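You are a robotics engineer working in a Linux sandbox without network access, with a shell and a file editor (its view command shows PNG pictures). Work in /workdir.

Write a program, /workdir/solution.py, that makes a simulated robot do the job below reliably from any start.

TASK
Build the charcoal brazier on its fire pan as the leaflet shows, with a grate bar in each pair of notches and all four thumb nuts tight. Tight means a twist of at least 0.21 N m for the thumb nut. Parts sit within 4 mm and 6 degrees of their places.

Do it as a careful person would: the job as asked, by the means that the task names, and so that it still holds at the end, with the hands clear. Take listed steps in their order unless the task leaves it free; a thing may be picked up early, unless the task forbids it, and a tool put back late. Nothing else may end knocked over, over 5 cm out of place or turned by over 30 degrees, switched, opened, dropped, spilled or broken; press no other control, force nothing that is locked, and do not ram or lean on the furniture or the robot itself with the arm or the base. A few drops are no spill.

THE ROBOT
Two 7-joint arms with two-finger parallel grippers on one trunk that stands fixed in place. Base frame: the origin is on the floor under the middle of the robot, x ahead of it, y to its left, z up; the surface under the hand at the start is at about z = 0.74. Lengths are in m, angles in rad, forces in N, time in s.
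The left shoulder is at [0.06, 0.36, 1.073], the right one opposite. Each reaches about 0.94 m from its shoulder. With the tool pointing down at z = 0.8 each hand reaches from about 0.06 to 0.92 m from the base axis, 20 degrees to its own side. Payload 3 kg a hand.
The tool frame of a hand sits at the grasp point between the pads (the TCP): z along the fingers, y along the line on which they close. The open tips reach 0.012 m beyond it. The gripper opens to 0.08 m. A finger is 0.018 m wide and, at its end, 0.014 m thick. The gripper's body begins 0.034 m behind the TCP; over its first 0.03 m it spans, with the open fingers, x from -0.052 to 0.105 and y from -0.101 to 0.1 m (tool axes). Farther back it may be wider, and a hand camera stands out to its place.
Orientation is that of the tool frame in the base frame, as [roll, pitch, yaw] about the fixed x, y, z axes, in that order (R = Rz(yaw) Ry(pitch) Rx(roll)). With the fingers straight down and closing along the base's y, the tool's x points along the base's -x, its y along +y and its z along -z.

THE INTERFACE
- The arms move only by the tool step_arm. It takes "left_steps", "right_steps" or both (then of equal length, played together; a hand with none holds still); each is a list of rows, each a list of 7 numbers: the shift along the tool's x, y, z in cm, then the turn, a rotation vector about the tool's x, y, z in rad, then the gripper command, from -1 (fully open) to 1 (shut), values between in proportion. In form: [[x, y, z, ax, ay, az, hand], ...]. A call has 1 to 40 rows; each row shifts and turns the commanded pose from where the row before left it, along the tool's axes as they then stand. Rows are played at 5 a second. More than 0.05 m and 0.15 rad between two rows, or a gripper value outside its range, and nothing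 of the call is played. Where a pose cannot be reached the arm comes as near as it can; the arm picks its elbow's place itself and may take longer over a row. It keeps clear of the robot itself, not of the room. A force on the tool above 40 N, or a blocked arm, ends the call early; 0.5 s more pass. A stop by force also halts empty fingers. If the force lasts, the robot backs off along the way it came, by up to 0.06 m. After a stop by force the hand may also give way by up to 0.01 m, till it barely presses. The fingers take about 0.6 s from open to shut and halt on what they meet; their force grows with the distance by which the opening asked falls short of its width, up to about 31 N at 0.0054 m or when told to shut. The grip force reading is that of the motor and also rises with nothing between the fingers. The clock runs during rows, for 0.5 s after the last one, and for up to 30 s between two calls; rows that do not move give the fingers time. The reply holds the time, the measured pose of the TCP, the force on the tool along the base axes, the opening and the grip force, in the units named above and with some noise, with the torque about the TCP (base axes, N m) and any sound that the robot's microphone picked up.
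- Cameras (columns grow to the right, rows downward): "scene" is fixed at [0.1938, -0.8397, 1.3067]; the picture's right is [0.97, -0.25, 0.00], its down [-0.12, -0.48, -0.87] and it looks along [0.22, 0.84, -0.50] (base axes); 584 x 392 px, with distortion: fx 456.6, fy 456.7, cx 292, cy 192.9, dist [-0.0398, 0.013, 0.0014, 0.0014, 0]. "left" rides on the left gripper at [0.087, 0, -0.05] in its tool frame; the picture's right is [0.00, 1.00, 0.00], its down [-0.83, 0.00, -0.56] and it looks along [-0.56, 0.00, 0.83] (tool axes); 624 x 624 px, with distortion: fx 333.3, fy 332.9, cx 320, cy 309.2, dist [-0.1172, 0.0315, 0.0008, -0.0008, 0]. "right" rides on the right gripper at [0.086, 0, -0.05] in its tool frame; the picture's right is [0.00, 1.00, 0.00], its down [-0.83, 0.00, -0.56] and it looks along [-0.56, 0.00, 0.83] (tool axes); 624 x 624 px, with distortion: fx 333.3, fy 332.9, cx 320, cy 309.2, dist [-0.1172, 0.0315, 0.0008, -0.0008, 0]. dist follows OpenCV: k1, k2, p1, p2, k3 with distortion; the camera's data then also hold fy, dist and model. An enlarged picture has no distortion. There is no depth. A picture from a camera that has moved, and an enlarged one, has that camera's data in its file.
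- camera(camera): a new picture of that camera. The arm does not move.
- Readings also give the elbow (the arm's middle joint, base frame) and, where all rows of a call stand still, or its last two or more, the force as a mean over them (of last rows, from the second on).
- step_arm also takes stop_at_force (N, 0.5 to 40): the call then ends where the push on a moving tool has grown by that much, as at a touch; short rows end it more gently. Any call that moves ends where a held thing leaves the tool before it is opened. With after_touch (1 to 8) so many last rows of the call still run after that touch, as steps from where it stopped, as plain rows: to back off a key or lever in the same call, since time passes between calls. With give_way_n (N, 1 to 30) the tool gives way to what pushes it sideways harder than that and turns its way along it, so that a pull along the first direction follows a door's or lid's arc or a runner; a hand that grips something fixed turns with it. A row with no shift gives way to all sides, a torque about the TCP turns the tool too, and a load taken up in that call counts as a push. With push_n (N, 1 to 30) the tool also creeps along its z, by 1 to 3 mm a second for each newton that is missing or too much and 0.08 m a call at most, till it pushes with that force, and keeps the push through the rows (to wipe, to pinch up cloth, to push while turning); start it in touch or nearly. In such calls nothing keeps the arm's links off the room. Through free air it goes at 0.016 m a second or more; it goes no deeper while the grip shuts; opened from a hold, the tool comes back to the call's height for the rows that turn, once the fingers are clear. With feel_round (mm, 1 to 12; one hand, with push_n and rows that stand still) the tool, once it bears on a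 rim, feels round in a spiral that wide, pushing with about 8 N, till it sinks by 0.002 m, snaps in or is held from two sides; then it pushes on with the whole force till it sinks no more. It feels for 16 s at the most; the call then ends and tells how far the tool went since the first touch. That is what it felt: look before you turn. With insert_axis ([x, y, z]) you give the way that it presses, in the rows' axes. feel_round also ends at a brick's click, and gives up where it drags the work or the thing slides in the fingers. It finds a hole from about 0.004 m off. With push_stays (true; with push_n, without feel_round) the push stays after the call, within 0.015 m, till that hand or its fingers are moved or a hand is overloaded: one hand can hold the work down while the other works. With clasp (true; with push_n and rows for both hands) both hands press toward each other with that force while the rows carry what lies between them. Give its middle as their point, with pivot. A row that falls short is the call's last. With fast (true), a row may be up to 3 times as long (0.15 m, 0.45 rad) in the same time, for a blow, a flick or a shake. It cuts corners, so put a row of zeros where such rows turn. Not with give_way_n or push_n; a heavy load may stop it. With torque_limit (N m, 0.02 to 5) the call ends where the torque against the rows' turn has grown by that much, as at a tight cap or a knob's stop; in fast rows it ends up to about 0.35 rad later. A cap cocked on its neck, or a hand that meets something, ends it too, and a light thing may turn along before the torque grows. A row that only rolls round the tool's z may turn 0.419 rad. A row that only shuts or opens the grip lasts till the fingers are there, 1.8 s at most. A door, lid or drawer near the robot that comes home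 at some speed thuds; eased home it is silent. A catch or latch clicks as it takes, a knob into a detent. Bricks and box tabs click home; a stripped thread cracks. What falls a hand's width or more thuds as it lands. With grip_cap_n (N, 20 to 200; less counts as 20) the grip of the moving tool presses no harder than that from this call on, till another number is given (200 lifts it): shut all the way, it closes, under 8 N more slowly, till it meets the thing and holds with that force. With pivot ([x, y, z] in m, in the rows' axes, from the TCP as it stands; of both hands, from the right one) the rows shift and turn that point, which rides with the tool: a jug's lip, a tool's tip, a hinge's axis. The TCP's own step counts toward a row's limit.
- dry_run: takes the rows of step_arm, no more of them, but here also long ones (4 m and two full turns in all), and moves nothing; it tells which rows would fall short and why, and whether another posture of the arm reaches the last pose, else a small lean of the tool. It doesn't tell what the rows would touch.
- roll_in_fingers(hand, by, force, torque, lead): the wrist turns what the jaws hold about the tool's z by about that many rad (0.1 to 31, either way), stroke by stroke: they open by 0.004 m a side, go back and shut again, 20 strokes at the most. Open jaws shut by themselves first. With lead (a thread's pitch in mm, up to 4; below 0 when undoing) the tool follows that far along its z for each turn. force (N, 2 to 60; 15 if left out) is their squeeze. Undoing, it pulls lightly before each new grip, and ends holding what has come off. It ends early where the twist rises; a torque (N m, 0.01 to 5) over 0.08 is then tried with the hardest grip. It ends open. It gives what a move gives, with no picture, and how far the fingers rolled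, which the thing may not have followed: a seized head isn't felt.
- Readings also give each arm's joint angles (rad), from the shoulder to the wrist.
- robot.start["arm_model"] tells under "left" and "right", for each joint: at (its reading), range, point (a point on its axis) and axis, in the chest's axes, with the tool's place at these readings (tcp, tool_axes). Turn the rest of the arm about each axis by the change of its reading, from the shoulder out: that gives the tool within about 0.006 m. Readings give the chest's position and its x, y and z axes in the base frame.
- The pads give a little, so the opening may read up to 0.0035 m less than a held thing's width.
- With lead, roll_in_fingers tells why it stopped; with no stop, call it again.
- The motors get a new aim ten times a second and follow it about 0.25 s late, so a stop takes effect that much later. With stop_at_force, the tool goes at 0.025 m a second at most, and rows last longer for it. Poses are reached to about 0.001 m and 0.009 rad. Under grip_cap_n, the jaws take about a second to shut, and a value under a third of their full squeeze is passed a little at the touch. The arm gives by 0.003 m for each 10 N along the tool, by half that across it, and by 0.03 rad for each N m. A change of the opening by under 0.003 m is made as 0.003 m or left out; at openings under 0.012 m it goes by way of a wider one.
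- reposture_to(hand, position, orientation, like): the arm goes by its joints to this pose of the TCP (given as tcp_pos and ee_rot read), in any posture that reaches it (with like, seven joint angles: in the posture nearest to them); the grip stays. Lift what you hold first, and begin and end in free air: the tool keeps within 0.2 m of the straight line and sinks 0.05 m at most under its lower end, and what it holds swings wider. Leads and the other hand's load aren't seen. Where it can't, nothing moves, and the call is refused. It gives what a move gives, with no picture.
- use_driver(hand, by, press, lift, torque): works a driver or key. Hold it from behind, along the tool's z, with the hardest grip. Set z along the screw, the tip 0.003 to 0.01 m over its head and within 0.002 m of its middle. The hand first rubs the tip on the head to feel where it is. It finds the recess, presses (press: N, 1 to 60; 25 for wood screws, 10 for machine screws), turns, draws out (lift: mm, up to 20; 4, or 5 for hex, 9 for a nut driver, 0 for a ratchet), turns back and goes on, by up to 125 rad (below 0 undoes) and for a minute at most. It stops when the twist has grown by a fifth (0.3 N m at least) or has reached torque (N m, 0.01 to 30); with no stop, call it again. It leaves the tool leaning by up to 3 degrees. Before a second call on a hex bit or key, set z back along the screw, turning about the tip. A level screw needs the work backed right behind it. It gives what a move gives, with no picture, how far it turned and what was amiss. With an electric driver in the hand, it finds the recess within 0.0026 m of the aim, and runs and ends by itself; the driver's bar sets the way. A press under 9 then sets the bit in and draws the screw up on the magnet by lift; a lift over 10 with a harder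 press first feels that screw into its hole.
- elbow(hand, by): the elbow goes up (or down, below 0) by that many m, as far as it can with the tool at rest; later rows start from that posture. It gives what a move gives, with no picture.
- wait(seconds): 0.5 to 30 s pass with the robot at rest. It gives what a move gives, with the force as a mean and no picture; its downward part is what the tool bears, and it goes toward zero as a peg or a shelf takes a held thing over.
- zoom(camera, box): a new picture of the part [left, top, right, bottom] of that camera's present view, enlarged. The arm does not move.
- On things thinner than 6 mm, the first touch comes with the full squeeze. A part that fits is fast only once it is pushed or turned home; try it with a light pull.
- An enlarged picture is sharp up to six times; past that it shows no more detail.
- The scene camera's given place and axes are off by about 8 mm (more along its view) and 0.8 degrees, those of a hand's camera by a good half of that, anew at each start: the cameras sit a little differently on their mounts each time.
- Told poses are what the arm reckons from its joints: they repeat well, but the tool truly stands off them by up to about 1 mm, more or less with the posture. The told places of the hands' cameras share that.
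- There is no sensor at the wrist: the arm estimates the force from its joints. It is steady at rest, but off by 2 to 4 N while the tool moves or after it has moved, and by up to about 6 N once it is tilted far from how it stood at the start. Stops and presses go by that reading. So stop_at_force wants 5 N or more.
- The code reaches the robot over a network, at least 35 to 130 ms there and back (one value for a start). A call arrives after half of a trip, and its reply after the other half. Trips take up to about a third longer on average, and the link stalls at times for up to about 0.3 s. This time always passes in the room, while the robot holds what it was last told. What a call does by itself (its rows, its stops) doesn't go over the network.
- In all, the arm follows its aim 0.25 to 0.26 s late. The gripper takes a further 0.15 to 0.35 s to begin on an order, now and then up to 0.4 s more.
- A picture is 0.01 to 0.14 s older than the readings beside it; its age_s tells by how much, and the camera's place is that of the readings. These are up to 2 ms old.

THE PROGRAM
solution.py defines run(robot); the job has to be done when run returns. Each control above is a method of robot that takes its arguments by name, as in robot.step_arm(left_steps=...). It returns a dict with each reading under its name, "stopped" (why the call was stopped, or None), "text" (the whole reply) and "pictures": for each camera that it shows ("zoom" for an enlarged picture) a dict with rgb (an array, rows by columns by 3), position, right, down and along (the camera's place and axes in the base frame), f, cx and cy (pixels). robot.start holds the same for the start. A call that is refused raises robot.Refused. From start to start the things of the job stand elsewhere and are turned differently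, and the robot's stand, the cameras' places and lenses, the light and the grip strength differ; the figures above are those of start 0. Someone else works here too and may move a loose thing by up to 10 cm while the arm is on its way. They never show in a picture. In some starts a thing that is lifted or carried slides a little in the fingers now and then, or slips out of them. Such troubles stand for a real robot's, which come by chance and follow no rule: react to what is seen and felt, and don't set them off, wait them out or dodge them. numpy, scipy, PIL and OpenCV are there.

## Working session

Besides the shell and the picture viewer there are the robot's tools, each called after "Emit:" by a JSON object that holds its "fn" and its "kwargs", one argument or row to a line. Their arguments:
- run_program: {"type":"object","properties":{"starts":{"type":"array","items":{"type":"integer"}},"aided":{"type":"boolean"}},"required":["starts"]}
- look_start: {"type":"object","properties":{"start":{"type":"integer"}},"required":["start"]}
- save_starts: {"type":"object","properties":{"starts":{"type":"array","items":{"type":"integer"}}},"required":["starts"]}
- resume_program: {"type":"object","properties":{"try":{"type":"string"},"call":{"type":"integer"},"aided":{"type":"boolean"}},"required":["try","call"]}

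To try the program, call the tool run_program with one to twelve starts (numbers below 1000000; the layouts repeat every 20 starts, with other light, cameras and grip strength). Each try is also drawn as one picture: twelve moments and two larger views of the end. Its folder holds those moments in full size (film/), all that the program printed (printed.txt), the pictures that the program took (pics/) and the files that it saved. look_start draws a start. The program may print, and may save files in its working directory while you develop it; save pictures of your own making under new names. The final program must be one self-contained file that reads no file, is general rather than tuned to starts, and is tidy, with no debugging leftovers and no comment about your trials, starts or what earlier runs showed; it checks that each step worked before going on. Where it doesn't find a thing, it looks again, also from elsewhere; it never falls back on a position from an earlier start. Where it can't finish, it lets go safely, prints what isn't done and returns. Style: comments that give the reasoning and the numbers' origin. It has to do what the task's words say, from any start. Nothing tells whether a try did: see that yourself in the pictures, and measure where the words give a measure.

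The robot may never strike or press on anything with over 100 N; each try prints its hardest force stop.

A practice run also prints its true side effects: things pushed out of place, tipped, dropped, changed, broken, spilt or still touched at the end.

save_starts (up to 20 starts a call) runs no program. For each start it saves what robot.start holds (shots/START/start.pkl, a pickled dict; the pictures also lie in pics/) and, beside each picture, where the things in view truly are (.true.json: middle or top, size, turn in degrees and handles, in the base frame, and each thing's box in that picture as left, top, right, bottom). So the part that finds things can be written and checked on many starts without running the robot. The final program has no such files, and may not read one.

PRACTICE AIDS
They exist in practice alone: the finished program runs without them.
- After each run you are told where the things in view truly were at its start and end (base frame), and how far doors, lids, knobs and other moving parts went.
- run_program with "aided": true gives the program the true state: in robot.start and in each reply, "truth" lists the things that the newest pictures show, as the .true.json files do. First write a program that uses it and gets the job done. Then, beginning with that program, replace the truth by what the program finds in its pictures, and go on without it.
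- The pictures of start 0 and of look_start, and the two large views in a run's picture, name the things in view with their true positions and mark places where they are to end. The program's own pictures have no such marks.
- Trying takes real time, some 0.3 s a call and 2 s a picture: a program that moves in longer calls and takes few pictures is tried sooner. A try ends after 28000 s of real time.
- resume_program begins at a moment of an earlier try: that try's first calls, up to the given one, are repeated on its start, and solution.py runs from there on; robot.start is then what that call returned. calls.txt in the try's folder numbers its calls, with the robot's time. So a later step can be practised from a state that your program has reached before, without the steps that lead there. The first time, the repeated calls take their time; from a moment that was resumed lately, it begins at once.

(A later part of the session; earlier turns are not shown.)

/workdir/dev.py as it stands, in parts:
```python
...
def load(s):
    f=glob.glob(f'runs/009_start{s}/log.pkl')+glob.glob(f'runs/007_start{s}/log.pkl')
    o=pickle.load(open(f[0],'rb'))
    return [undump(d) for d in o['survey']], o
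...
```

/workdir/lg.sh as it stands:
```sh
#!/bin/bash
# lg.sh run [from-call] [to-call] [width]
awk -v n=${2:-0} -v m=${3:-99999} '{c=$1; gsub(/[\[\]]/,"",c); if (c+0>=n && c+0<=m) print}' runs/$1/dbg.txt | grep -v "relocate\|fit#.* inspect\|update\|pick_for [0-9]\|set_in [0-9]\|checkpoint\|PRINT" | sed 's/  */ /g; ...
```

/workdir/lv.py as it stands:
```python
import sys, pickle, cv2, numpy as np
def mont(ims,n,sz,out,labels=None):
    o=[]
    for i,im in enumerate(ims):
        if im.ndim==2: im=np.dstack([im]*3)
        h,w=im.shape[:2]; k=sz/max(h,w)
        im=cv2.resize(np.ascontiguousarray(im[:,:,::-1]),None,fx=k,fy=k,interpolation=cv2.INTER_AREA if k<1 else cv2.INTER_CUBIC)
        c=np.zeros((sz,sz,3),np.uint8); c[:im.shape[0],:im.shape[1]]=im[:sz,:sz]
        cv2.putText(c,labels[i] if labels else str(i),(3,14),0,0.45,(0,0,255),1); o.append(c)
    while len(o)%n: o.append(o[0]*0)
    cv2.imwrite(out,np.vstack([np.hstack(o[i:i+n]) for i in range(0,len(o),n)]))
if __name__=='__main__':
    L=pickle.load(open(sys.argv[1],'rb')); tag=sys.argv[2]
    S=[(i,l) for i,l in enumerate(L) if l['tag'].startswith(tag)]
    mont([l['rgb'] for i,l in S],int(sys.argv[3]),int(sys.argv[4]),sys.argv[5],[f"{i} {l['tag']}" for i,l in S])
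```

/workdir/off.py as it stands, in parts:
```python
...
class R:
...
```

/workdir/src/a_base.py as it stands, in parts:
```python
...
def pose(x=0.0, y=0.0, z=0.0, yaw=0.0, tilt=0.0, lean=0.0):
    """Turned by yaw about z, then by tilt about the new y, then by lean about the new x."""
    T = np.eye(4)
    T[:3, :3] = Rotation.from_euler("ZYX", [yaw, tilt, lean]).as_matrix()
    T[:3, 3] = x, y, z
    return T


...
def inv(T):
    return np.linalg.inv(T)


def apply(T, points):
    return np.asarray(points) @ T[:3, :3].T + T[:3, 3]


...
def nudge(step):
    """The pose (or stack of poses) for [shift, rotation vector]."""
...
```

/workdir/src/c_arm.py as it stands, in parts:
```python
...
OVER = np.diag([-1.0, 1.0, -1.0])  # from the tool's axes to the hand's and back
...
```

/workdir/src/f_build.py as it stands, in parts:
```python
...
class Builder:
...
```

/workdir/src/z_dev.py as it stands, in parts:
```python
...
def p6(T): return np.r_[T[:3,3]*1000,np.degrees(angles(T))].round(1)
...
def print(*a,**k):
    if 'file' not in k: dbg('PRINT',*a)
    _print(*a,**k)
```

```bash
cd /workdir && sed -n 1335,1352p runs/035_start107/calls.txt | cut -c1-330; cat runs/035_start107/printed.txt | cut -c1-200
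```

```text
1335 1914.3 s step_arm
1336 1914.4 s camera
1337 1919.4 s step_arm
1338 1919.5 s camera
1339 1920.8 s step_arm
1340 1922.6 s step_arm
1341 1924.2 s step_arm
1342 1925.6 s step_arm
1343 1925.7 s dry_run
1344 1931.1 s step_arm
1345 1932.3 s dry_run
1346 1932.5 s dry_run
1347 1937.2 s step_arm
1348 1938.4 s dry_run
1349 1938.5 s dry_run
1350 1940.7 s step_arm
1351 1942.5 s step_arm
1352 1947.8 s step_arm
END 12 [11, 13]
```

```bash
cd /workdir && awk '{c=$1; gsub(/[\[\]]/,"",c); if (c+0>=1325 && c+0<=1356) print}' runs/035_start107/dbg.txt | cut -c1-420; python3 - <<'E'
import os
f=sorted(os.listdir('/workdir/runs/035_start107/pics'))
print(len(f), f[:4], f[-4:])
print([x for x in f if x.endswith('png') and 1325<=int(x.split('_')[0])<=1360])
print([x for x in os.listdir('/workdir/runs/035_start107') if not x.startswith(('fit','ck'))], os.listdir('/workdir/runs/035_start107/film'))
E
```

```text
[1329] update [('top rai', 405, -87), ('thumb n', 608, 441), ('thumb n', 410, -275), ('thumb n', 320, -321), ('thumb n', 611, 302)] 50s
[1329] stroke 0.036 [448.1 -89.3 760.   90.1   0.    0. ] [403.1 -89.4 760.   90.1   0.    0. ] 50s
[1329] drag True [448.4 -87.4 744.    0.1   0.    0. ] 52s
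[1331] unwind right 0s
[1336]   fit#219 relocate top rail 0.85 [0.9 1.6 0.  0.  0.  0. ]
[1338]   fit#220 relocate top rail 0.81 [ 0.5 -0.1  0.  -0.   0.   0. ]
[1342] take right top rail [406.1 -86.    0.1] w 0.0259 g 25.9 F [-0.3 -2.1 -1.4] q [ 0.6  0.3  0.1  2.6 -1.6  0.2 -0.9] 0s
[1344]    step_arm right p [ 0.4006 -0.1576  0.9439] F [-1.1, -1.8, 1.0] w 0.0259 |  stops so far: 1, the hardest at 65 N stopped in row 24 (right hand): the force on the tool passed its limit at 65 N (the readings are from after the stop); the commanded pose is now the measured one
[1344] set_down TROUBLE the right arm was stopped: stopped in row 24 (right hand): the force on the tool passed its limit at 65 N (the readings are from after the stop)
[1344] shunt TROUBLE the right arm was stopped: stopped in row 24 (right hand): the force on the tool passed its limit at 65 N (the readings are from after the stop)
[1344] pick_for TROUBLE the right arm was stopped: stopped in row 24 (right hand): the force on the tool passed its limit at 65 N (the readings are from after the stop)
[1344] PRINT the right arm was stopped: stopped in row 24 (right hand): the force on the tool passed its limit at 65 N (the readings are from after the stop)
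[1347]    step_arm right p [ 0.3213 -0.082   0.9167] F [-0.9, 0.4, -1.6] w 0.0259 |  stops so far: 2, the hardest at 152 N stopped in row 21 (right hand): the force on the tool passed its limit at 152 N (the readings are from after the stop); the commanded pose is now the measured one
[1347] set_down TROUBLE the right arm was stopped: stopped in row 21 (right hand): the force on the tool passed its limit at 152 N (the readings are from after the stop)
[1347] PRINT the right arm was stopped: stopped in row 21 (right hand): the force on the tool passed its limit at 152 N (the readings are from after the stop)
[1352] lower -0.0 [] [ 0.5  0.2  0.2  0.  -0.4  0.2] [-0.6 -0.8  2.9] 0s
[1354] set_down [406.1 -86.  744.    0.1   0.    0. ] 0s
984 ['000_left.json', '000_left.png', '000_right.json', '000_right.png'] ['995_left.json', '995_left.png', '997_left.json', '997_left.png']
['1327_left.png', '1330_left.png', '1335_right.png', '1338_right.png', '1341_right.png', '1344_right.png', '1349_left.png', '1350_zoom.png', '1353_left.png', '1354_zoom.png']
['dbg.txt', 'film', 'calls.txt', 'solution.py', 'printed.txt', 'pics', 'film.png'] ['03_200s.png', '07_937s.png', '09_1479s.png', '01_51s.png', '11_2220s.png', '05_509s.png', '00_0s.png', '06_711s.png', '02_104s.png', '04_332s.png', '10_1819s.png', '08_1155s.png']
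```

```bash
cd /workdir && cat off.py dev.py | head -80; ls runs/035_start107 | grep '^ck' | tr '\n' ' '; python3 - <<'E'
import json,glob,os
d='/workdir/runs/035_start107/pics/'
fs=sorted([x for x in os.listdir(d) if x.endswith('json')],key=lambda x:int(x.split('_')[0]))
import numpy as np
for x in fs:
    n=int(x.split('_')[0])
    if 1190<n<1270:
        j=json.load(open(d+x)); print(x,np.round(j['position'],3),np.round(j['along'],2))
E
```

```text
from dev import *
import time
class R:
    Refused=Exception
    def __init__(s,n): s.start=pickle.load(open(f'shots/{n}/start.pkl','rb'))
def mk(run,ck,n):
    b=Builder(R(n)); b.bench,_=loadck(run,ck); e=b.bench
    P=np.vstack([apply(t.T,t.shape.skin)[:,:2] for t in e.loose+[e.pan]]); e.ground=np.array([P.min(0),P.max(0)])
    def cv(arm,*sp): b.arm=arm; return all(arm.radius(T)>0.2 and arm.radius(T)<0.83 and not arm.crowds(T) for T in sp)
    b.can_visit=cv
    b.take=lambda p,g:(print('   take',b.arm.side,p.shape.name,p6(p.T),p6(g)),e.loose.remove(p),setattr(b,'sh',p.shape))
    b.set_down=lambda T:(print('   set',p6(T)),e.loose.append(Thing(b.sh,T)))
    b.stroke=lambda p,o,path:print('   stroke',b.arm.side,p6(p.T),p6(path[0]),p6(path[-1]))
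    return b
if __name__=='__main__':
  for n,ck in ((0,132),(1,136),(3,136),(4,121),(6,136),(11,132),(13,136),(14,136)):
    b=mk(f'026_start{n}',ck,n); t=time.time(); print(n,b.bench.ground.ravel(),b.bench.pan.at); b.make_room(False); print('  t',round(time.time()-t,1))
import glob, pickle, numpy as np, cv2, sys
np.set_printoptions(precision=4, suppress=True, linewidth=200)
exec(''.join(open(f).read() for f in sorted(glob.glob('src/[a-y]_*.py'))), globals())
from lv import mont
FLIPD=np.diag([-1.,1,-1])
class FakeArm:
    def __init__(s,l,errors=None):
        s.told=np.eye(4); s.told[:3,:3]=l['R']@FLIPD; s.told[:3,3]=l['p']; s.opening=l['w']; s.errors=np.zeros(13) if errors is None else errors
    def joint_axes(s): return np.zeros((7,6))
def draw(view,things,screens=(),col=(0,255,255),im=None):
    im=((view.rgb/255.)**0.75*255).astype(np.uint8) if im is None else im
    for t in things:
        e=view.edges_of(t.shape,t.T,[s for s in screens if s is not t])
        for u,v in view.project(apply(t.T,e[:,:3])): cv2.circle(im,(int(u*16),int(v*16)),12,col,-1,cv2.LINE_AA,4)
    return im
def undump(d):
    v=View.__new__(View); v.__dict__.update(d); v.fields={}; return v
def load(s):
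    f=glob.glob(f'runs/009_start{s}/log.pkl')+glob.glob(f'runs/007_start{s}/log.pkl')
    o=pickle.load(open(f[0],'rb'))
    return [undump(d) for d in o['survey']], o
def ray(v,uv):
    p=cv2.undistortPoints(np.array([[uv]],float),np.array([[v.f[0],0,v.centre[0]],[0,v.f[1],v.centre[1]],[0,0,1]]),None if v.dist is None else np.array(v.dist))[0,0]
    d=v.T[:3,:3]@np.r_[p,1]; return v.eye,d/np.linalg.norm(d)
def tri(obs):
    A=0;b=0
    for v,uv in obs:
        e,d=ray(v,uv); M=np.eye(3)-np.outer(d,d); A=A+M; b=b+M@e
    return np.linalg.solve(A,b)
def onz(v,uv,z):
    e,d=ray(v,uv); return e+d*(z-e[2])/d[2]
STARTS=[0,1,2,3,4,5,6,7,8,9,11,12,13,14]
SH={x.name:x for x in (POST,WIND,SIDE,BAR,RAIL,NUT,STUD,PAN,RACK,LEAFLET,FALLEN,UPTURNED)}
def p6(T): return np.r_[T[:3,3]*1000,np.degrees(angles(T))].round(1)
def loadfit(run,n):
    V,name,T,fr,scr,about,step,R,m=pickle.load(open(f'runs/{run}/fit{n:03d}.pkl','rb'))
    return [undump(v) for v in V],SH[name],T,[Thing(SH[a],b) for a,b in scr],R
import json
def picview(run,name,errors=None):
    j=json.load(open(f'runs/{run}/pics/{name}.json')); j['rgb']=cv2.imread(f'runs/{run}/pics/{name}.png')[:,:,::-1].copy()
    class A: pass
    a=A(); a.opening=0.08; a.errors=np.zeros(14) if errors is None else np.r_[errors[:6],np.zeros(8)]; a.joint_axes=lambda:np.zeros((8,6))
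    cam=np.eye(4); cam[:3,:3]=np.array([j[k] for k in ('right','down','along')]).T; cam[:3,3]=j['position']
    m=np.eye(4); m[:3,:3]=OVER@np.array([[0,1,0],[-.829,0,-.559],[-.559,0,.829]]).T; m[:3,3]=[-.087,0,.05]
    a.told=cam@inv(m); return View(j,a)
def loadck(run,n):
    d=pickle.load(open(f'runs/{run}/ck{n}.pkl','rb')); e=Bench(); x,l,bu,sl=d['bench']; un=lambda t:None if t is None else Thing(SH[t[0]],t[1])
    e.pan,e.leaflet,e.rack=[un(t) for t in x]; e.loose=[un(t) for t in l]; e.built=[un(t) for t in bu]; e.slots=[SLOTS[i] for i in sl]
    return e,[a[0] for a in d['arms']]
ck1085.pkl ck136.pkl ck1469.pkl ck181.pkl ck296.pkl ck338.pkl ck421.pkl ck513.pkl ck582.pkl ck651.pkl ck734.pkl ck786.pkl ck835.pkl ck977.pkl 1191_left.json [0.603 0.54  1.175] [ 0.23 -0.13 -0.96]
1196_right.json [ 0.601 -0.061  1.172] [ 0.23 -0.12 -0.97]
1199_right.json [ 0.372 -0.058  1.174] [ 0.22 -0.13 -0.97]
1203_right.json [ 0.371 -0.36   1.172] [ 0.23 -0.12 -0.97]
1206_right.json [ 0.602 -0.36   1.172] [ 0.23 -0.12 -0.97]
1211_left.json [0.391 0.051 1.06 ] [ 0.4  -0.4  -0.83]
1212_zoom.json [0.391 0.051 1.06 ] [ 0.4  -0.4  -0.83]
1215_left.json [0.508 0.051 1.061] [-0.4  -0.39 -0.83]
1216_zoom.json [0.508 0.051 1.061] [-0.4  -0.39 -0.83]
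1220_left.json [0.365 0.109 1.134] [ 0.56 -0.01 -0.83]
1221_zoom.json [0.365 0.109 1.134] [ 0.56 -0.01 -0.83]
1222_zoom.json [0.365 0.109 1.134] [ 0.56 -0.01 -0.83]
1223_zoom.json [0.365 0.109 1.134] [ 0.56 -0.01 -0.83]
1224_zoom.json [0.365 0.109 1.134] [ 0.56 -0.01 -0.83]
1227_left.json [0.556 0.496 0.936] [ 0.01 -0.56 -0.83]
1229_left.json [0.558 0.495 0.84 ] [ 0.   -0.56 -0.83]
1245_left.json [0.364 0.109 1.135] [ 0.56 -0.01 -0.83]
1246_zoom.json [0.364 0.109 1.135] [ 0.56 -0.01 -0.83]
1247_zoom.json [0.364 0.109 1.135] [ 0.56 -0.01 -0.83]
1248_zoom.json [0.364 0.109 1.135] [ 0.56 -0.01 -0.83]
1249_zoom.json [0.364 0.109 1.135] [ 0.56 -0.01 -0.83]
1252_left.json [0.594 0.21  1.176] [ 0.26  0.   -0.97]
1255_left.json [0.364 0.209 1.175] [ 0.26 -0.   -0.97]
1258_left.json [0.364 0.509 1.177] [ 0.26  0.   -0.96]
1261_left.json [0.595 0.509 1.176] [ 0.26  0.   -0.96]
1266_right.json [ 0.594 -0.09   1.173] [ 0.26  0.   -0.97]
1269_right.json [ 0.364 -0.092  1.171] [ 0.27  0.   -0.96]
```

View /workdir/runs/035_start107/film/10_1819s.png

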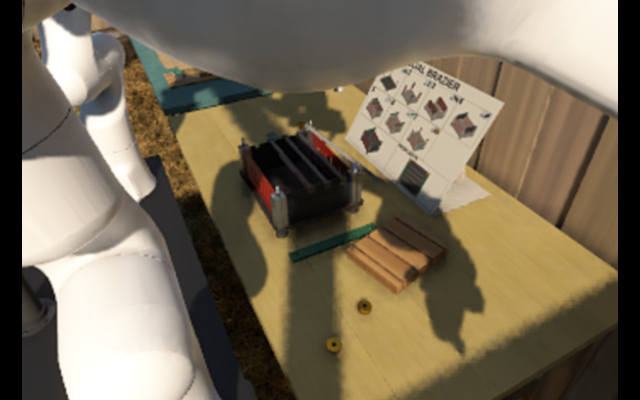

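```bash
cd /workdir && cat > tmp/fk.py <<'E'
import sys; sys.path.insert(0,'/workdir')
from off import *
def fk(a,q):
    m=a.model; T=pose(*a.chest); pts=[]
    for axis,point,turn in zip(m['axis'],m['point'],np.array(q)-m['at']):
        pts.append(apply(T,point))
        T=T@pose(*point)@nudge(np.r_[0,0,0,np.array(axis)*turn])@inv(pose(*point))
    H=np.eye(4); H[:3,:3]=np.array(m['tool_axes']).T@OVER; H[:3,3]=m['tcp']
    return T@H,np.array(pts)
if __name__=='__main__':
    b=Builder(R(7)); a=b.arms[1]
    print(a.model)
    print(p6(fk(a,a.joints)[0]),p6(a.told))
    T,p=fk(a,[0.6,0.3,0.1,2.6,-1.6,0.2,-0.9]); print(p6(T)); print(p)
E
./py tmp/fk.py; python3 - <<'E'
import json,glob,os
d='/workdir/runs/035_start107/pics/'
fs=sorted([x for x in os.listdir(d) if x.endswith('json')],key=lambda x:int(x.split('_')[0]))
import numpy as np
for x in fs:
    n=int(x.split('_')[0])
    if 1300<n<1345:
        j=json.load(open(d+x)); print(x,np.round(j['position'],3),np.round(j['along'],2))
E
```

```text
{'at': [0.02286, -0.1028, 0.05463, 2.37278, 0.00698, 0.87074, 0.06929], 'range': [[-2.86234, 2.86234], [-1.72788, 1.72788], [-2.86234, 2.86234], [0.10472, 3.03687], [-2.86234, 2.86234], [-0.57596, 3.12414], [-3.64774, 2.07694]], 'point': [[0.06, -0.36, 0.0], [0.06, -0.36, 0.0], [0.0276, -0.3607, 0.3143], [0.1094, -0.3544, 0.3228], [0.4554, -0.3286, 0.1388], [0.4554, -0.3286, 0.1388], [0.5433, -0.3223, 0.0319]], 'axis': [[0.0, 0.0, 1.0], [-0.0229, 0.9997, 0.0], [-0.1027, -0.0023, 0.9947], [-0.0771, 0.997, -0.0056], [0.7634, 0.0554, -0.6436], [-0.0726, 0.9974, -0.0002], [0.0008, -0.0002, -1.0]], 'slides': [False, False, False, False, False, False, False], 'tcp': [0.5434, -0.3223, -0.0681], 'tool_axes': [[-1.0, -0.0033, -0.0008], [-0.0033, 1.0, -0.0002], [0.0008, -0.0002, -1.0]]}
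[ 543.8 -322.4 1005.2    0.1   -0.1   -0. ] [ 543.4 -322.3 1004.8    0.2    0.     0. ]
[ 329.8  -64.9  785.1 -178.7   17.2   -1. ]
[[ 0.0601 -0.3599  1.0729]
 [ 0.0601 -0.3599  1.0729]
 [ 0.1371 -0.3071  1.3748]
 [ 0.1973 -0.2561  1.3505]
 [ 0.323  -0.1375  0.9979]
 [ 0.323  -0.1375  0.9979]
 [ 0.3004 -0.0672  0.8807]]
1314_left.json [0.366 0.107 1.135] [ 0.56  0.   -0.83]
1315_zoom.json [0.366 0.107 1.135] [ 0.56  0.   -0.83]
1316_zoom.json [0.366 0.107 1.135] [ 0.56  0.   -0.83]
1317_zoom.json [0.366 0.107 1.135] [ 0.56  0.   -0.83]
1318_zoom.json [0.366 0.107 1.135] [ 0.56  0.   -0.83]
1321_left.json [0.602 0.179 1.176] [ 0.23  0.12 -0.96]
1324_left.json [0.373 0.177 1.178] [ 0.23  0.13 -0.97]
1327_left.json [0.372 0.478 1.176] [ 0.23  0.13 -0.97]
1330_left.json [0.603 0.477 1.177] [ 0.23  0.12 -0.96]
1335_right.json [ 0.603 -0.124  1.172] [ 0.22  0.13 -0.97]
1338_right.json [ 0.372 -0.12   1.173] [ 0.23  0.12 -0.97]
1341_right.json [ 0.372 -0.422  1.172] [ 0.23  0.12 -0.97]
1344_right.json [ 0.602 -0.422  1.172] [ 0.23  0.13 -0.96]
```

```bash
cd /workdir && for d in runs/02[6-9]_* runs/03*; do n=$(grep -c "slipped out" $d/dbg.txt 2>/dev/null); [ "$n" != "0" ] && echo $d $(grep "slipped out" $d/dbg.txt | grep PRINT | cut -c1-60 | tr '\n' ';'); done; ls -d runs/02[6-9]_* runs/03* | wc -l; echo; grep -h "shunt True" -B8 runs/03[2-5]*/dbg.txt | grep "take\|shunt True\|lower" | cut -c1-150 | head -50
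```

```text
runs/026_start0 [693] PRINT Setback: the grate bar slipped out of the finger;
runs/026_start11 [861] PRINT Setback: the top rail slipped out of the fingers;
runs/029_start0 [1330] PRINT Setback: the thumb nut slipped out of the finge;
runs/030_start1 [192] PRINT Setback: the post slipped out of the fingers.;[383] PRINT Setback: the post slipped out of the fingers.;
runs/030_start11 [295] PRINT Setback: the post slipped out of the fingers.;[1164] PRINT Setback: the top rail slipped out of the finger;[1506] PRINT Setback: the thumb nut slipped out of the finge;
runs/030_start5 [892] PRINT Setback: the thumb nut slipped out of the finger;
runs/030_start7 [982] PRINT Setback: the thumb nut slipped out of the finger;[1046] PRINT Setback: the thumb nut slipped out of the finge;[1108] PRINT Setback: the thumb nut slipped out of the finge;
runs/031_start5 [1284] PRINT Setback: the upturned nut slipped out of the fi;
runs/032_start1 [801] PRINT Setback: the grate bar slipped out of the finger;[867] PRINT Setback: the grate bar slipped out of the finger;[933] PRINT Setback: the grate bar slipped out of the finger;
runs/032_start10 [846] PRINT Setback: the top rail slipped out of the fingers;
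runs/032_start102 [178] PRINT Setback: the post slipped out of the fingers.;[1590] PRINT Setback: the thumb nut slipped out of the finge;
runs/032_start109 [176] PRINT Setback: the post slipped out of the fingers.;[244] PRINT Setback: the post slipped out of the fingers.;[397] PRINT Setback: the post slipped out of the fingers.;[549] PRINT Setback: the post slipped out of the fingers.;[1023] PRINT Setback: the grate bar slipped out of the finge;[1219] PRINT Setback: the top rail slipped out of the finger;
runs/032_start112 [231] PRINT Setback: the post slipped out of the fingers.;[560] PRINT Setback: the notched side plate slipped out of t;[800] PRINT Setback: the notched side plate slipped out of t;
runs/032_start117 [308] PRINT Setback: the post slipped out of the fingers.;
runs/035_start1 [1745] PRINT the grate bar slipped out of the fingers;
runs/035_start103 [262] PRINT the post slipped out of the fingers;
runs/035_start104 [169] PRINT the post slipped out of the fingers;[522] PRINT the post slipped out of the fingers;[1773] PRINT the thumb nut slipped out of the fingers;
runs/035_start116 [1306] PRINT the top rail slipped out of the fingers;
runs/035_start117 [1690] PRINT the thumb nut slipped out of the fingers;
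43

[151] take left thumb nut [600.8 273.    0. ] w 0.0278 g 22.0 F [ 1.3  0.2 -1.5] q [ 0.2  0.5 -0.   2.2  0.   0.4  1.3] 0s
[155] lower 0.2 [] [ 0.3 -0.5  0.2 -0.1  0.1  0.1] [-0.6  0.   4.4] 0s
[157] shunt True thumb nut [600.8 273.  747.    0.    0.    0. ] 1s
[170] take left thumb nut [600.3 119.9   0. ] w 0.0278 g 21.9 F [ 1.7 -0.4 -0.7] q [ 0.3  0.6  0.1  2.  -0.1  0.5  0.5] 0s
[174] lower -0.0 [] [ 1.2  0.  -0.  -0.  -0.2  0. ] [-0.3 -0.4  4. ] 0s
[176] shunt True thumb nut [600.3 119.9 747.    0.    0.    0. ] 1s
[150] take left thumb nut [644.  155.3   0. ] w 0.0276 g 24.0 F [ 0.8  0.2 -1.5] q [ 0.3  0.7  0.   1.9 -0.   0.5  0.7] 0s
[154] lower -0.5 [] [ 0.8 -0.5 -0.5 -0.2 -0.2 -0.2] [ 1.4  2.2 -2.2] 0s
[156] shunt True thumb nut [644.  155.3 747.    0.    0.    0. ] 1s
[172] take right thumb nut [605.7 -15.1   0. ] w 0.0279 g 23.8 F [ 0.1 -1.6 -1.5] q [ 0.4  0.7  0.2  1.8 -0.2  0.6 -3.2] 0s
[176] lower -0.2 [] [ 0.5 -0.3 -0.2 -0.1  0.   0.1] [-0.2  1.1  2.8] 0s
[178] shunt True thumb nut [605.7 -15.1 747.    0.    0.    0. ] 2s
[770] take right grate bar [299.2 413.1  89.8] w 0.0099 g 24.2 F [-0.6 -1.  -3.5] q [ 0.8  1.2  0.6  1.3 -0.9  0.3 -3. ] 0s
[775] lower -0.4 [] [ 0.6 -0.4 -0.1 -0.2 -0.  -0. ] [ 0.7 -0.2  4.3] 0s
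[777] shunt True grate bar [299.2 413.1 748.   89.8   0.    0. ] 3s
[151] take left thumb nut [667.7  29.6   0. ] w 0.0276 g 25.1 F [-0.2 -1.6  0.3] q [ 0.4  0.8  0.1  1.6 -0.1  0.7  0.6] 0s
[155] lower -0.1 [] [-0.2  0.1 -0.1  0.3  0.  -0. ] [ 1.3 -0.2  1.4] 0s
[157] shunt True thumb nut [667.7  29.6 747.    0.    0.    0. ] 1s
[373] take left fallen post [ 362.4 -164.1  -59.4] w 0.0259 g 24.6 F [ 0.7 -1.5  1.2] q [ 0.8  0.8  0.3  1.7 -0.3  1.   0.2] 0s
[377] lower 0.2 [] [ 0.3 -0.6  0.3  0.1 -0.1 -0. ] [-1.1 -0.9  2.4] 0s
[379] shunt True fallen post [ 362.4 -164.1  753.   -59.4    0.     0. ] 2s
[392] take left fallen post [489.4 515.2  -0.3] w 0.0259 g 25.1 F [ 2.2 -0.4 -0.5] q [-0.   0.7 -0.2  1.8 -0.   1.3 -0.2] 0s
[396] lower 0.2 [] [-0.4 -0.4  0.7  0.1  0.  -0.1] [ 0.3 -0.1  1.7] 0s
[398] shunt True fallen post [489.4 515.2 753.   -0.3   0.    0. ] 1s
[1563] take right thumb nut [ 530.7 -160.9    0. ] w 0.028 g 25.4 F [ 1.   0.  -0.2] q [ 0.4  0.5  0.   2.3  0.6  0.3 -1.7] 0s
[1567] lower 0.2 [] [ 1.6  0.  -0.2 -0.2 -0.1 -0.2] [-1.   1.3  5.6] 0s
[1569] shunt True thumb nut [ 530.7 -160.9  747.     0.     0.     0. ] 1s
[150] take left thumb nut [648.9  36.    0. ] w 0.0273 g 38.6 F [ 0.5 -0.6 -1.4] q [ 0.4  0.8  0.1  1.7 -0.1  0.7  0.6] 0s
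[154] lower 0.1 [] [-0.2 -0.4  0.1  0.2  0.1 -0.2] [-0.2  0.7  0.2] 0s
[156] shunt True thumb nut [648.9  36.  747.    0.    0.    0. ] 1s
[151] take left thumb nut [541.6 194.6   0. ] w 0.0271 g 32.1 F [ 0.8  0.6 -1.3] q [ 0.3  0.5  0.1  2.3 -0.1  0.3  1.6] 0s
[155] lower -0.1 [] [-0.1 -0.7 -0.1  0.2  0.4 -0.2] [0.4 1.  1.2] 0s
[157] shunt True thumb nut [541.6 194.6 747.    0.    0.    0. ] 1s
[503] take left fallen post [636.3 -16.3 -42.3] w 0.0259 g 31.6 F [ 0.7  0.9 -2.3] q [ 0.5  0.8  0.1  1.6 -0.2  0.7 -0.1] 0s
[507] lower -0.1 [] [-0.1  0.2 -0.1 -0.2 -0.2 -0. ] [0.4 0.1 2.5] 0s
[509] shunt True fallen post [636.3 -16.3 753.  -42.3   0.    0. ] 1s
[522] take left fallen post [640.4 374.9 -44.7] w 0.0259 g 31.7 F [-2.4  1.1 -0.5] q [ 0.2  0.9 -0.   1.4 -0.4  1.4 -0.5] 0s
[526] lower 0.0 [] [ 0.1  0.3 -0.1 -0.  -0.1  0. ] [ 4.5 -1.4 -0.5] 0s
[528] shunt True fallen post [640.4 374.9 753.  -44.7   0.    0. ] 1s
[609] take left fallen post [603.2 416.7  -6.1] w 0.0259 g 32.0 F [-0.2  0.6  0.3] q [ 0.1  1.  -0.3  1.3  0.1  1.6 -0.2] 0s
[613] lower 2.7 [] [ 2.  -0.5  1.8  0.1 -0.1  0.2] [ 2.7 -1.4 -0.6] 0s
[615] shunt True fallen post [603.2 416.7 753.   -6.1   0.    0. ] 1s
[1139] take left grate bar [285.3 333.4  91.1] w 0.0096 g 32.9 F [-2.5 -0.1 -4.6] q [-0.7 -1.4  2.1  2.9  1.5  1.1 -1.8] 0s
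[1143] lower 10.9 [] [-4.3  0.2 10.2  0.3 -0.7  0. ] [-1.2  0.1 -1.1] 0s
[1145] shunt True grate bar [285.3 333.4 748.   91.1   0.    0. ] 1s
[1530] take right thumb nut [ 404.9 -166.2    0. ] w 0.0276 g 32.2 F [-1.7 -1.6 -1.3] q [ 0.7  0.3 -0.1  2.6  1.1  0.2 -2. ] 0s
[1534] lower 0.1 [] [ 0.8 -0.2 -0.1 -0.1 -0.2 -0. ] [-2.7  0.2 -0.2] 0s
[1536] shunt True thumb nut [ 404.9 -166.2  747.     0.     0.     0. ] 1s
[136] take right thumb nut [238.7  62.6   0. ] w 0.0273 g 27.2 F [-1.   0.3 -1.4] q [ 0.6  0.4  0.4  2.5 -0.6  0.3  1.6] 0s
[140] lower 0.0 [] [-0.  -0.1  0.  -0.   0.4 -0.2] [-1.7  1.9  3.8] 0s
```

```bash
cd /workdir && ./lg.sh 035_start113 330 480 250 | head -50
```

```text
[333] inspect [0.8 0.2 -0. 0.1 0. 0. ]
[342] measure_pan [399.8 11. 0.1] [0.68, 0.64, 0.71, 0.55] #59
[353] take right post [485.4 -400.3 56.4] w 0.0258 g 36.8 F [-0.4 -0.9 -0.6]
[356] true in hand [-0.7 0.2 -39.9] tilt 0
[357] fit#62 held 0.86 [0.7 -41.1] -> [0.1 -0.4 -40.7 -0.5 -0.3 0.4]
[357] fit#63 held 0.86 [0.7 -41.1] -> [0.1 -0.4 -40.7 -0.4 -0.4 0.4]
[365] lower 0.1 [] [-0.3 -0.5 0.1 -0. -0.1 0. ] [0.8 -0.4 1.7]
[375] inspect [0.6 0.2 0.1 0.3 0. 0. ]
[384] measure_pan [400. 11. 0.1] [0.69, 0.65, 0.68, 0.53] #69
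[389] step_arm right p [0.3242 -0.4154 0.9137] F [0.0, 0.0, 0.9] w 0.0384 | right hand out of reach, approached as far as the arm can: row 10 (row 10: the arm would meet the robot's body; short by 0.005 m and 0.0 rad) 
[389] take TROUBLE the right arm could not reach where it was sent
[392] unwind right
[399] measure_pan [399.7 11. 0.1] [0.71, 0.71, 0.53, 0.54] #74
[413] unwind left
[427] unwind right
[435] inspect None
[443] measure_pan [399.8 10.9 0.1] [0.7, 0.57, 0.7, 0.55] #86
[448] step_arm right p [0.3228 -0.414 0.9147] F [0.1, -1.3, 2.8] w 0.038 | right hand out of reach, approached as far as the arm can: row 9 (row 9: the arm would meet the robot's body; short by 0.005 m and 0.0 rad) 
[448] take TROUBLE the right arm could not reach where it was sent
[451] unwind right
[458] measure_pan [399.6 10.9 0.1] [0.72, 0.7, 0.54, 0.53] #91
[472] unwind left
```

```bash
cd /workdir && grep -v "fit#\|true in" runs/035_start113/dbg.txt | awk '{c=$1; gsub(/[\[\]]/,"",c); if (c+0>=375) print}' | grep "dry\|take\|step_arm\|update\|shunt\|drag" | cut -c1-260 | head -40; ./lg.sh 035_start110 905 920 300; ./lg.sh 035_start110 1150 1162 300;  ./lg.sh 035_start110 2090 2102 300; ./lg.sh 035_start105 895 908 300
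```

```text
[389]    step_arm right p [ 0.3242 -0.4154  0.9137] F [0.0, 0.0, 0.9] w 0.0384 | right hand out of reach, approached as far as the arm can: row 10 (row 10: the arm would meet the robot's body; short by 0.005 m and 0.0 rad) 
[389] take TROUBLE the right arm could not reach where it was sent
[425] update [('notched', 301, -247), ('notched', 346, -252), ('vented ', 390, -257), ('vented ', 435, -262), ('post', 323, -415), ('top rai', 596, 363), ('top rai', 442, 306), ('grate b', 341, 299), ('grate b', 297, 303), ('grate b', 389, 299), ('grate b', 24
[448]    step_arm right p [ 0.3228 -0.414   0.9147] F [0.1, -1.3, 2.8] w 0.038 | right hand out of reach, approached as far as the arm can: row 9 (row 9: the arm would meet the robot's body; short by 0.005 m and 0.0 rad) 
[448] take TROUBLE the right arm could not reach where it was sent
[484] update [('notched', 301, -247), ('notched', 346, -252), ('vented ', 390, -257), ('vented ', 435, -262), ('post', 323, -415), ('top rai', 597, 362), ('top rai', 442, 306), ('grate b', 296, 303), ('grate b', 342, 299), ('grate b', 244, 259), ('grate b', 39
[507]    step_arm right p [ 0.3234 -0.415   0.9119] F [0.8, 1.3, 1.1] w 0.0378 | right hand out of reach, approached as far as the arm can: row 9 (row 9: the arm would meet the robot's body; short by 0.004 m and 0.0 rad) 
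[507] take TROUBLE the right arm could not reach where it was sent
[543] update [('notched', 301, -247), ('notched', 346, -252), ('vented ', 391, -258), ('vented ', 436, -263), ('post', 323, -416), ('top rai', 597, 362), ('top rai', 442, 306), ('grate b', 342, 298), ('grate b', 297, 303), ('grate b', 244, 259), ('grate b', 39
[566]    step_arm right p [ 0.3234 -0.4158  0.9118] F [-0.4, -0.7, 1.0] w 0.0384 | right hand out of reach, approached as far as the arm can: row 9 (row 9: the arm would meet the robot's body; short by 0.004 m and 0.0 rad) 
[566] take TROUBLE the right arm could not reach where it was sent
[602] update [('notched', 301, -247), ('notched', 346, -252), ('vented ', 390, -257), ('vented ', 435, -262), ('post', 323, -415), ('top rai', 596, 363), ('top rai', 442, 306), ('grate b', 341, 299), ('grate b', 389, 299), ('grate b', 297, 303), ('grate b', 24
[625]    step_arm right p [ 0.3226 -0.4145  0.9153] F [-1.6, 0.1, -0.2] w 0.0376 | right hand out of reach, approached as far as the arm can: row 9 (row 9: the arm would meet the robot's body; short by 0.005 m and 0.0 rad) 
[625] take TROUBLE the right arm could not reach where it was sent
[661] update [('notched', 301, -247), ('notched', 346, -252), ('vented ', 390, -257), ('vented ', 435, -262), ('post', 323, -415), ('top rai', 597, 362), ('top rai', 442, 306), ('grate b', 296, 302), ('grate b', 244, 259), ('grate b', 341, 299), ('grate b', 38
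[684]    step_arm right p [ 0.323  -0.4158  0.9137] F [-0.1, -1.6, 1.1] w 0.0382 | right hand out of reach, approached as far as the arm can: row 9 (row 9: the arm would meet the robot's body; short by 0.005 m and 0.0 rad) 
[684] take TROUBLE the right arm could not reach where it was sent
[720] update [('notched', 301, -247), ('notched', 346, -252), ('vented ', 391, -257), ('vented ', 436, -263), ('post', 323, -415), ('top rai', 597, 362), ('top rai', 442, 306), ('grate b', 297, 302), ('grate b', 342, 299), ('grate b', 390, 299), ('grate b', 24
[743]    step_arm right p [ 0.3227 -0.4151  0.9103] F [0.5, -1.2, 2.4] w 0.0376 | right hand out of reach, approached as far as the arm can: row 10 (row 10: the arm would meet the robot's body; short by 0.005 m and 0.0 rad) 
[743] take TROUBLE the right arm could not reach where it was sent
[779] update [('notched', 301, -247), ('notched', 346, -252), ('vented ', 390, -257), ('vented ', 435, -262), ('post', 323, -415), ('top rai', 596, 363), ('top rai', 441, 306), ('grate b', 341, 299), ('grate b', 296, 303), ('grate b', 389, 299), ('grate b', 24
[802]    step_arm right p [ 0.3226 -0.4149  0.9137] F [0.4, -1.4, 1.3] w 0.0376 | right hand out of reach, approached as far as the arm can: row 9 (row 9: the arm would meet the robot's body; short by 0.005 m and 0.0 rad) 
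[802] take TROUBLE the right arm could not reach where it was sent
[838] update [('notched', 301, -247), ('notched', 346, -252), ('vented ', 391, -257), ('vented ', 435, -262), ('post', 323, -415), ('top rai', 596, 362), ('top rai', 442, 306), ('grate b', 296, 303), ('grate b', 341, 299), ('grate b', 244, 259), ('grate b', 38
[861]    step_arm right p [ 0.324  -0.4151  0.9131] F [-1.0, 0.6, 0.6] w 0.0384 | right hand out of reach, approached as far as the arm can: row 9 (row 9: the arm would meet the robot's body; short by 0.004 m and 0.0 rad) 
[861] take TROUBLE the right arm could not reach where it was sent
[897] update [('notched', 301, -247), ('notched', 346, -252), ('vented ', 391, -258), ('vented ', 435, -263), ('post', 323, -415), ('top rai', 597, 362), ('top rai', 442, 306), ('grate b', 342, 298), ('grate b', 297, 303), ('grate b', 390, 299), ('grate b', 24
[920]    step_arm right p [ 0.3234 -0.4151  0.9124] F [-0.4, 0.7, 1.9] w 0.0384 | right hand out of reach, approached as far as the arm can: row 9 (row 9: the arm would meet the robot's body; short by 0.004 m and 0.0 rad) 
[920] take TROUBLE the right arm could not reach where it was sent
[906] unwind left
[914] measure_pan [449. 60.9 -0. ] [0.68, 0.73, 0.71, 0.68] #160
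[918] step_arm left p [0.3436 0.362 0.8169] F [0.4, -2.2, 1.1] w 0.0222 | left hand out of reach, approached as far as the arm can: row 15 (row 15: the arm would meet the robot's body; short by 0.005 m and 0.0 rad) 
[918] take TROUBLE the left arm could not reach where it was sent
[1157] measure_pan [449.3 60.9 -0. ] [0.71, 0.73, 0.73, 0.67] #205
[1161] step_arm left p [0.3453 0.3638 0.8132] F [-0.1, -0.7, -0.2] w 0.0218 | left hand out of reach, approached as far as the arm can: row 15 (row 15: the arm would meet the robot's body; short by 0.003 m and 0.0 rad) 
[1161] take TROUBLE the left arm could not reach where it was sent
[2097] measure_pan [448.8 60.9 -0. ] [0.72, 0.74, 0.7, 0.64] #385
[2101] step_arm left p [0.3437 0.3619 0.8156] F [-1.3, -0.1, 0.1] w 0.0218 | left hand out of reach, approached as far as the arm can: row 15 (row 15: the arm would meet the robot's body; short by 0.005 m and 0.0 rad) 
[2101] take TROUBLE the left arm could not reach where it was sent
[895] set_down [370. -342.4 748. -135. 0. 0. ]
[895] shunt True grate bar [668. -13.4 748. 88.6 0. 0. ]
[903] measure_pan [499.1 59.9 -0. ] [0.72, 0.56, 0.7, 0.58] #146
[907] step_arm right p [0.3446 -0.3683 0.8135] F [0.7, -0.3, -0.5] w 0.0224 | right hand out of reach, approached as far as the arm can: row 15 (row 15: the arm would meet the robot's body; short by 0.005 m and 0.0 rad) 
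[907] take TROUBLE the right arm could not reach where it was sent
```

```bash
cd /workdir && ./lg.sh 035_start105 1215 1420 230 | grep -v "unwind" | head -90
```

```text
[1226] holds_fast False
[1227] roll_in_fingers left p [0.5932 0.1752 0.8752] F [-1.1, 0.3, -0.8] w 0.0437 | fingers rolled: 0.384 strokes: 2 stopped: the twist at the wrist rose to the torque asked for
[1242] holds_fast False
[1243] roll_in_fingers left p [0.5925 0.1755 0.8754] F [-0.5, 1.0, -1.9] w 0.0433 | fingers rolled: 4.049 strokes: 4 stopped: the twist at the wrist rose to the torque asked for
[1258] holds_fast False
[1259] roll_in_fingers left p [0.593 0.1759 0.877 ] F [-0.7, 0.8, -1.1] w 0.0426 | fingers rolled: 7.016 strokes: 7
[1269] holds_fast True
[1278] inspect [-2.5 1.1 0.3 0. 0. 0. ]
[1287] measure_pan [497.6 58.8 0.2] [0.62, 0.85, 0.7, 0.79] #209
[1298] take left thumb nut [330.7 55.9 0. ] w 0.0274 g 41.2 F [-1. 0.7 -2.2]
[1298] detours [[[337.0, -137.0]]] 2
[1301] true in hand [0.4 0.2 -8.2] tilt 0
[1302] fit#214 held 0.91 [0.5 -7.9] -> [0. 0.1 -6.7 0. -0.3 -0.3]
[1302] fit#215 held 0.91 [0.5 -7.9] -> [-0.1 0.2 -6.6 0. -0.2 -0.2]
[1302] detours [] 0
[1309] lower 6.6 [] [-0.7 0.3 6.6 -0.1 -0. -0. ] [0.1 0.7 -1.4]
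[1310] step_arm left p [0.5929 -0.0537 0.8846] F [0.0, 0.1, -0.2] w 0.0274 | went: [-0.0003, 0.0008, -0.0069] it sank and bears again, or is held from two sides; the commanded pose is now the measured one
[1311] lower -0.2 [] [-1.6 -0.3 -0.2 -0.1 -0.1 -0.1] [-0.4 -0.1 -0.6]
[1312] roll_in_fingers left p [0.5926 -0.0547 0.8796] F [0.0, 0.1, -1.1] w 0.0433 | fingers rolled: 18.675 strokes: 7
[1313] roll_in_fingers left p [0.5929 -0.0544 0.8752] F [0.5, 0.3, -1.4] w 0.0422 | fingers rolled: 15.533 strokes: 6
[1314] roll_in_fingers left p [0.592 -0.0536 0.8739] F [0.7, 1.6, -1.5] w 0.0 | fingers rolled: 3.142 strokes: 2 stopped: the grip shut on nothing
[1329] measure_pan TROUBLE the fire pan is no longer where it was
[1332] fit#224 find_pan fire pan 0.67 [3.4 -1.9 -5. -1.3 0. 0. ]
[1332] find_pan [540.3 28. 740. -3.3 0. 0. ]
[1343] measure_pan TROUBLE the fire pan is no longer where it was
[1356] measure_pan TROUBLE the fire pan is no longer where it was
[1359] fit#241 find_pan fire pan 0.65 [-0.1 -1.6 -5.3 -1.4 0. 0. ]
[1359] find_pan [539.8 28.4 740. -3.4 0. 0. ]
[1370] measure_pan TROUBLE the fire pan is no longer where it was
[1383] measure_pan TROUBLE the fire pan is no longer where it was
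[1386] fit#258 find_pan fire pan 0.65 [2.9 -2. -5.9 -1.4 0. 0. ]
[1386] find_pan [539.8 27.9 740. -3.4 0. 0. ]
[1397] measure_pan TROUBLE the fire pan is no longer where it was
[1410] measure_pan TROUBLE the fire pan is no longer where it was
[1413] fit#275 find_pan fire pan 0.69 [5.2 -7.2 -19.2 -1.5 0. 0. ]
[1413] find_pan [542. 22.6 740. -3.5 0. 0. ]
```

```bash
cd /workdir && ./lg.sh 035_start105 1190 1226 230 | grep -v "unwind" | head -40; grep "^\[13[0-3]" runs/035_start105/dbg.txt | grep -v "fit#" | cut -c1-400 | tail -22; sed -n 1310,1330p runs/035_start105/calls.txt | tr '\n' ';'
```

```text
[1190] lower 5.4 [] [-0.6 -0.2 5.4 0.2 -0. 0.1] [-0.3 0.3 -2.2]
[1191] step_arm left p [0.595 0.1739 0.8843] F [1.2, 0.3, 9.7] w 0.0274 | went: [-0.0005, 0.0004, -0.0001]
[1192] lower -1.1 [] [-1.2 -0.5 -1.1 -0.8 -0.3 -0.9] [-2.2 1. 13.7]
[1193] roll_in_fingers left p [0.5943 0.1757 0.8796] F [0.5, 1.0, -1.9] w 0.0433 | fingers rolled: 18.85 strokes: 7
[1194] roll_in_fingers left p [0.5938 0.1754 0.8749] F [-0.1, 0.7, -0.8] w 0.0422 | fingers rolled: 15.708 strokes: 6
[1195] roll_in_fingers left p [0.5935 0.1747 0.8752] F [0.5, 1.0, -1.3] w 0.0426 | fingers rolled: 3.211 strokes: 4 stopped: the twist at the wrist rose to the torque asked for
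[1210] holds_fast False
[1211] roll_in_fingers left p [0.5935 0.1755 0.8751] F [-1.9, 2.0, -0.6] w 0.0429 | fingers rolled: 1.047 strokes: 4 stopped: the twist at the wrist rose to the torque asked for
[1226] holds_fast False
[1301]   true in hand [ 0.4  0.2 -8.2] tilt 0
[1302] detours [] 0 0s
[1309] lower 6.6 [] [-0.7  0.3  6.6 -0.1 -0.  -0. ] [ 0.1  0.7 -1.4] 0s
[1310]    step_arm left p [ 0.5929 -0.0537  0.8846] F [0.0, 0.1, -0.2] w 0.0274 |  the left tool went since the first touch: [-0.0003, 0.0008, -0.0069] stopped in row 5 (left hand): it sank and bears again, or is held from two sides; the commanded pose is now the measured one
[1311] lower -0.2 [] [-1.6 -0.3 -0.2 -0.1 -0.1 -0.1] [-0.4 -0.1 -0.6] 0s
[1311] set_in 1s
[1312]    roll_in_fingers left p [ 0.5926 -0.0547  0.8796] F [0.0, 0.1, -1.1] w 0.0433 | fingers rolled: 18.675 strokes: 7
[1313]    roll_in_fingers left p [ 0.5929 -0.0544  0.8752] F [0.5, 0.3, -1.4] w 0.0422 | fingers rolled: 15.533 strokes: 6
[1314]    roll_in_fingers left p [ 0.592  -0.0536  0.8739] F [0.7, 1.6, -1.5] w 0.0 | fingers rolled: 3.142 strokes: 2 stopped: the grip shut on nothing
[1314] PRINT the thumb nut does not come tight
[1318] unwind left 0s
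[1329] measure_pan TROUBLE the fire pan is no longer where it was
[1332] find_pan [540.3  28.  740.   -3.3   0.    0. ] 1s
1310 2141.6 s step_arm;1311 2142.9 s step_arm;1312 2207.7 s roll_in_fingers;1313 2270.5 s roll_in_fingers;1314 2321.8 s roll_in_fingers;1315 2323.2 s step_arm;1316 2325.8 s step_arm;1317 2327.4 s step_arm;1318 2329.5 s reposture_to;1319 2329.6 s dry_run;1320 2331.8 s step_arm;1321 2331.8 s camera;1322 2331.9 s zoom;1323 2332.1 s zoom;1324 2332.3 s zoom;1325 2332.4 s zoom;1326 2332.6 s zoom;1327 2332.8 s zoom;1328 2333.0 s zoom;1329 2333.2 s zoom;1330 2333.5 s dry_run;
```

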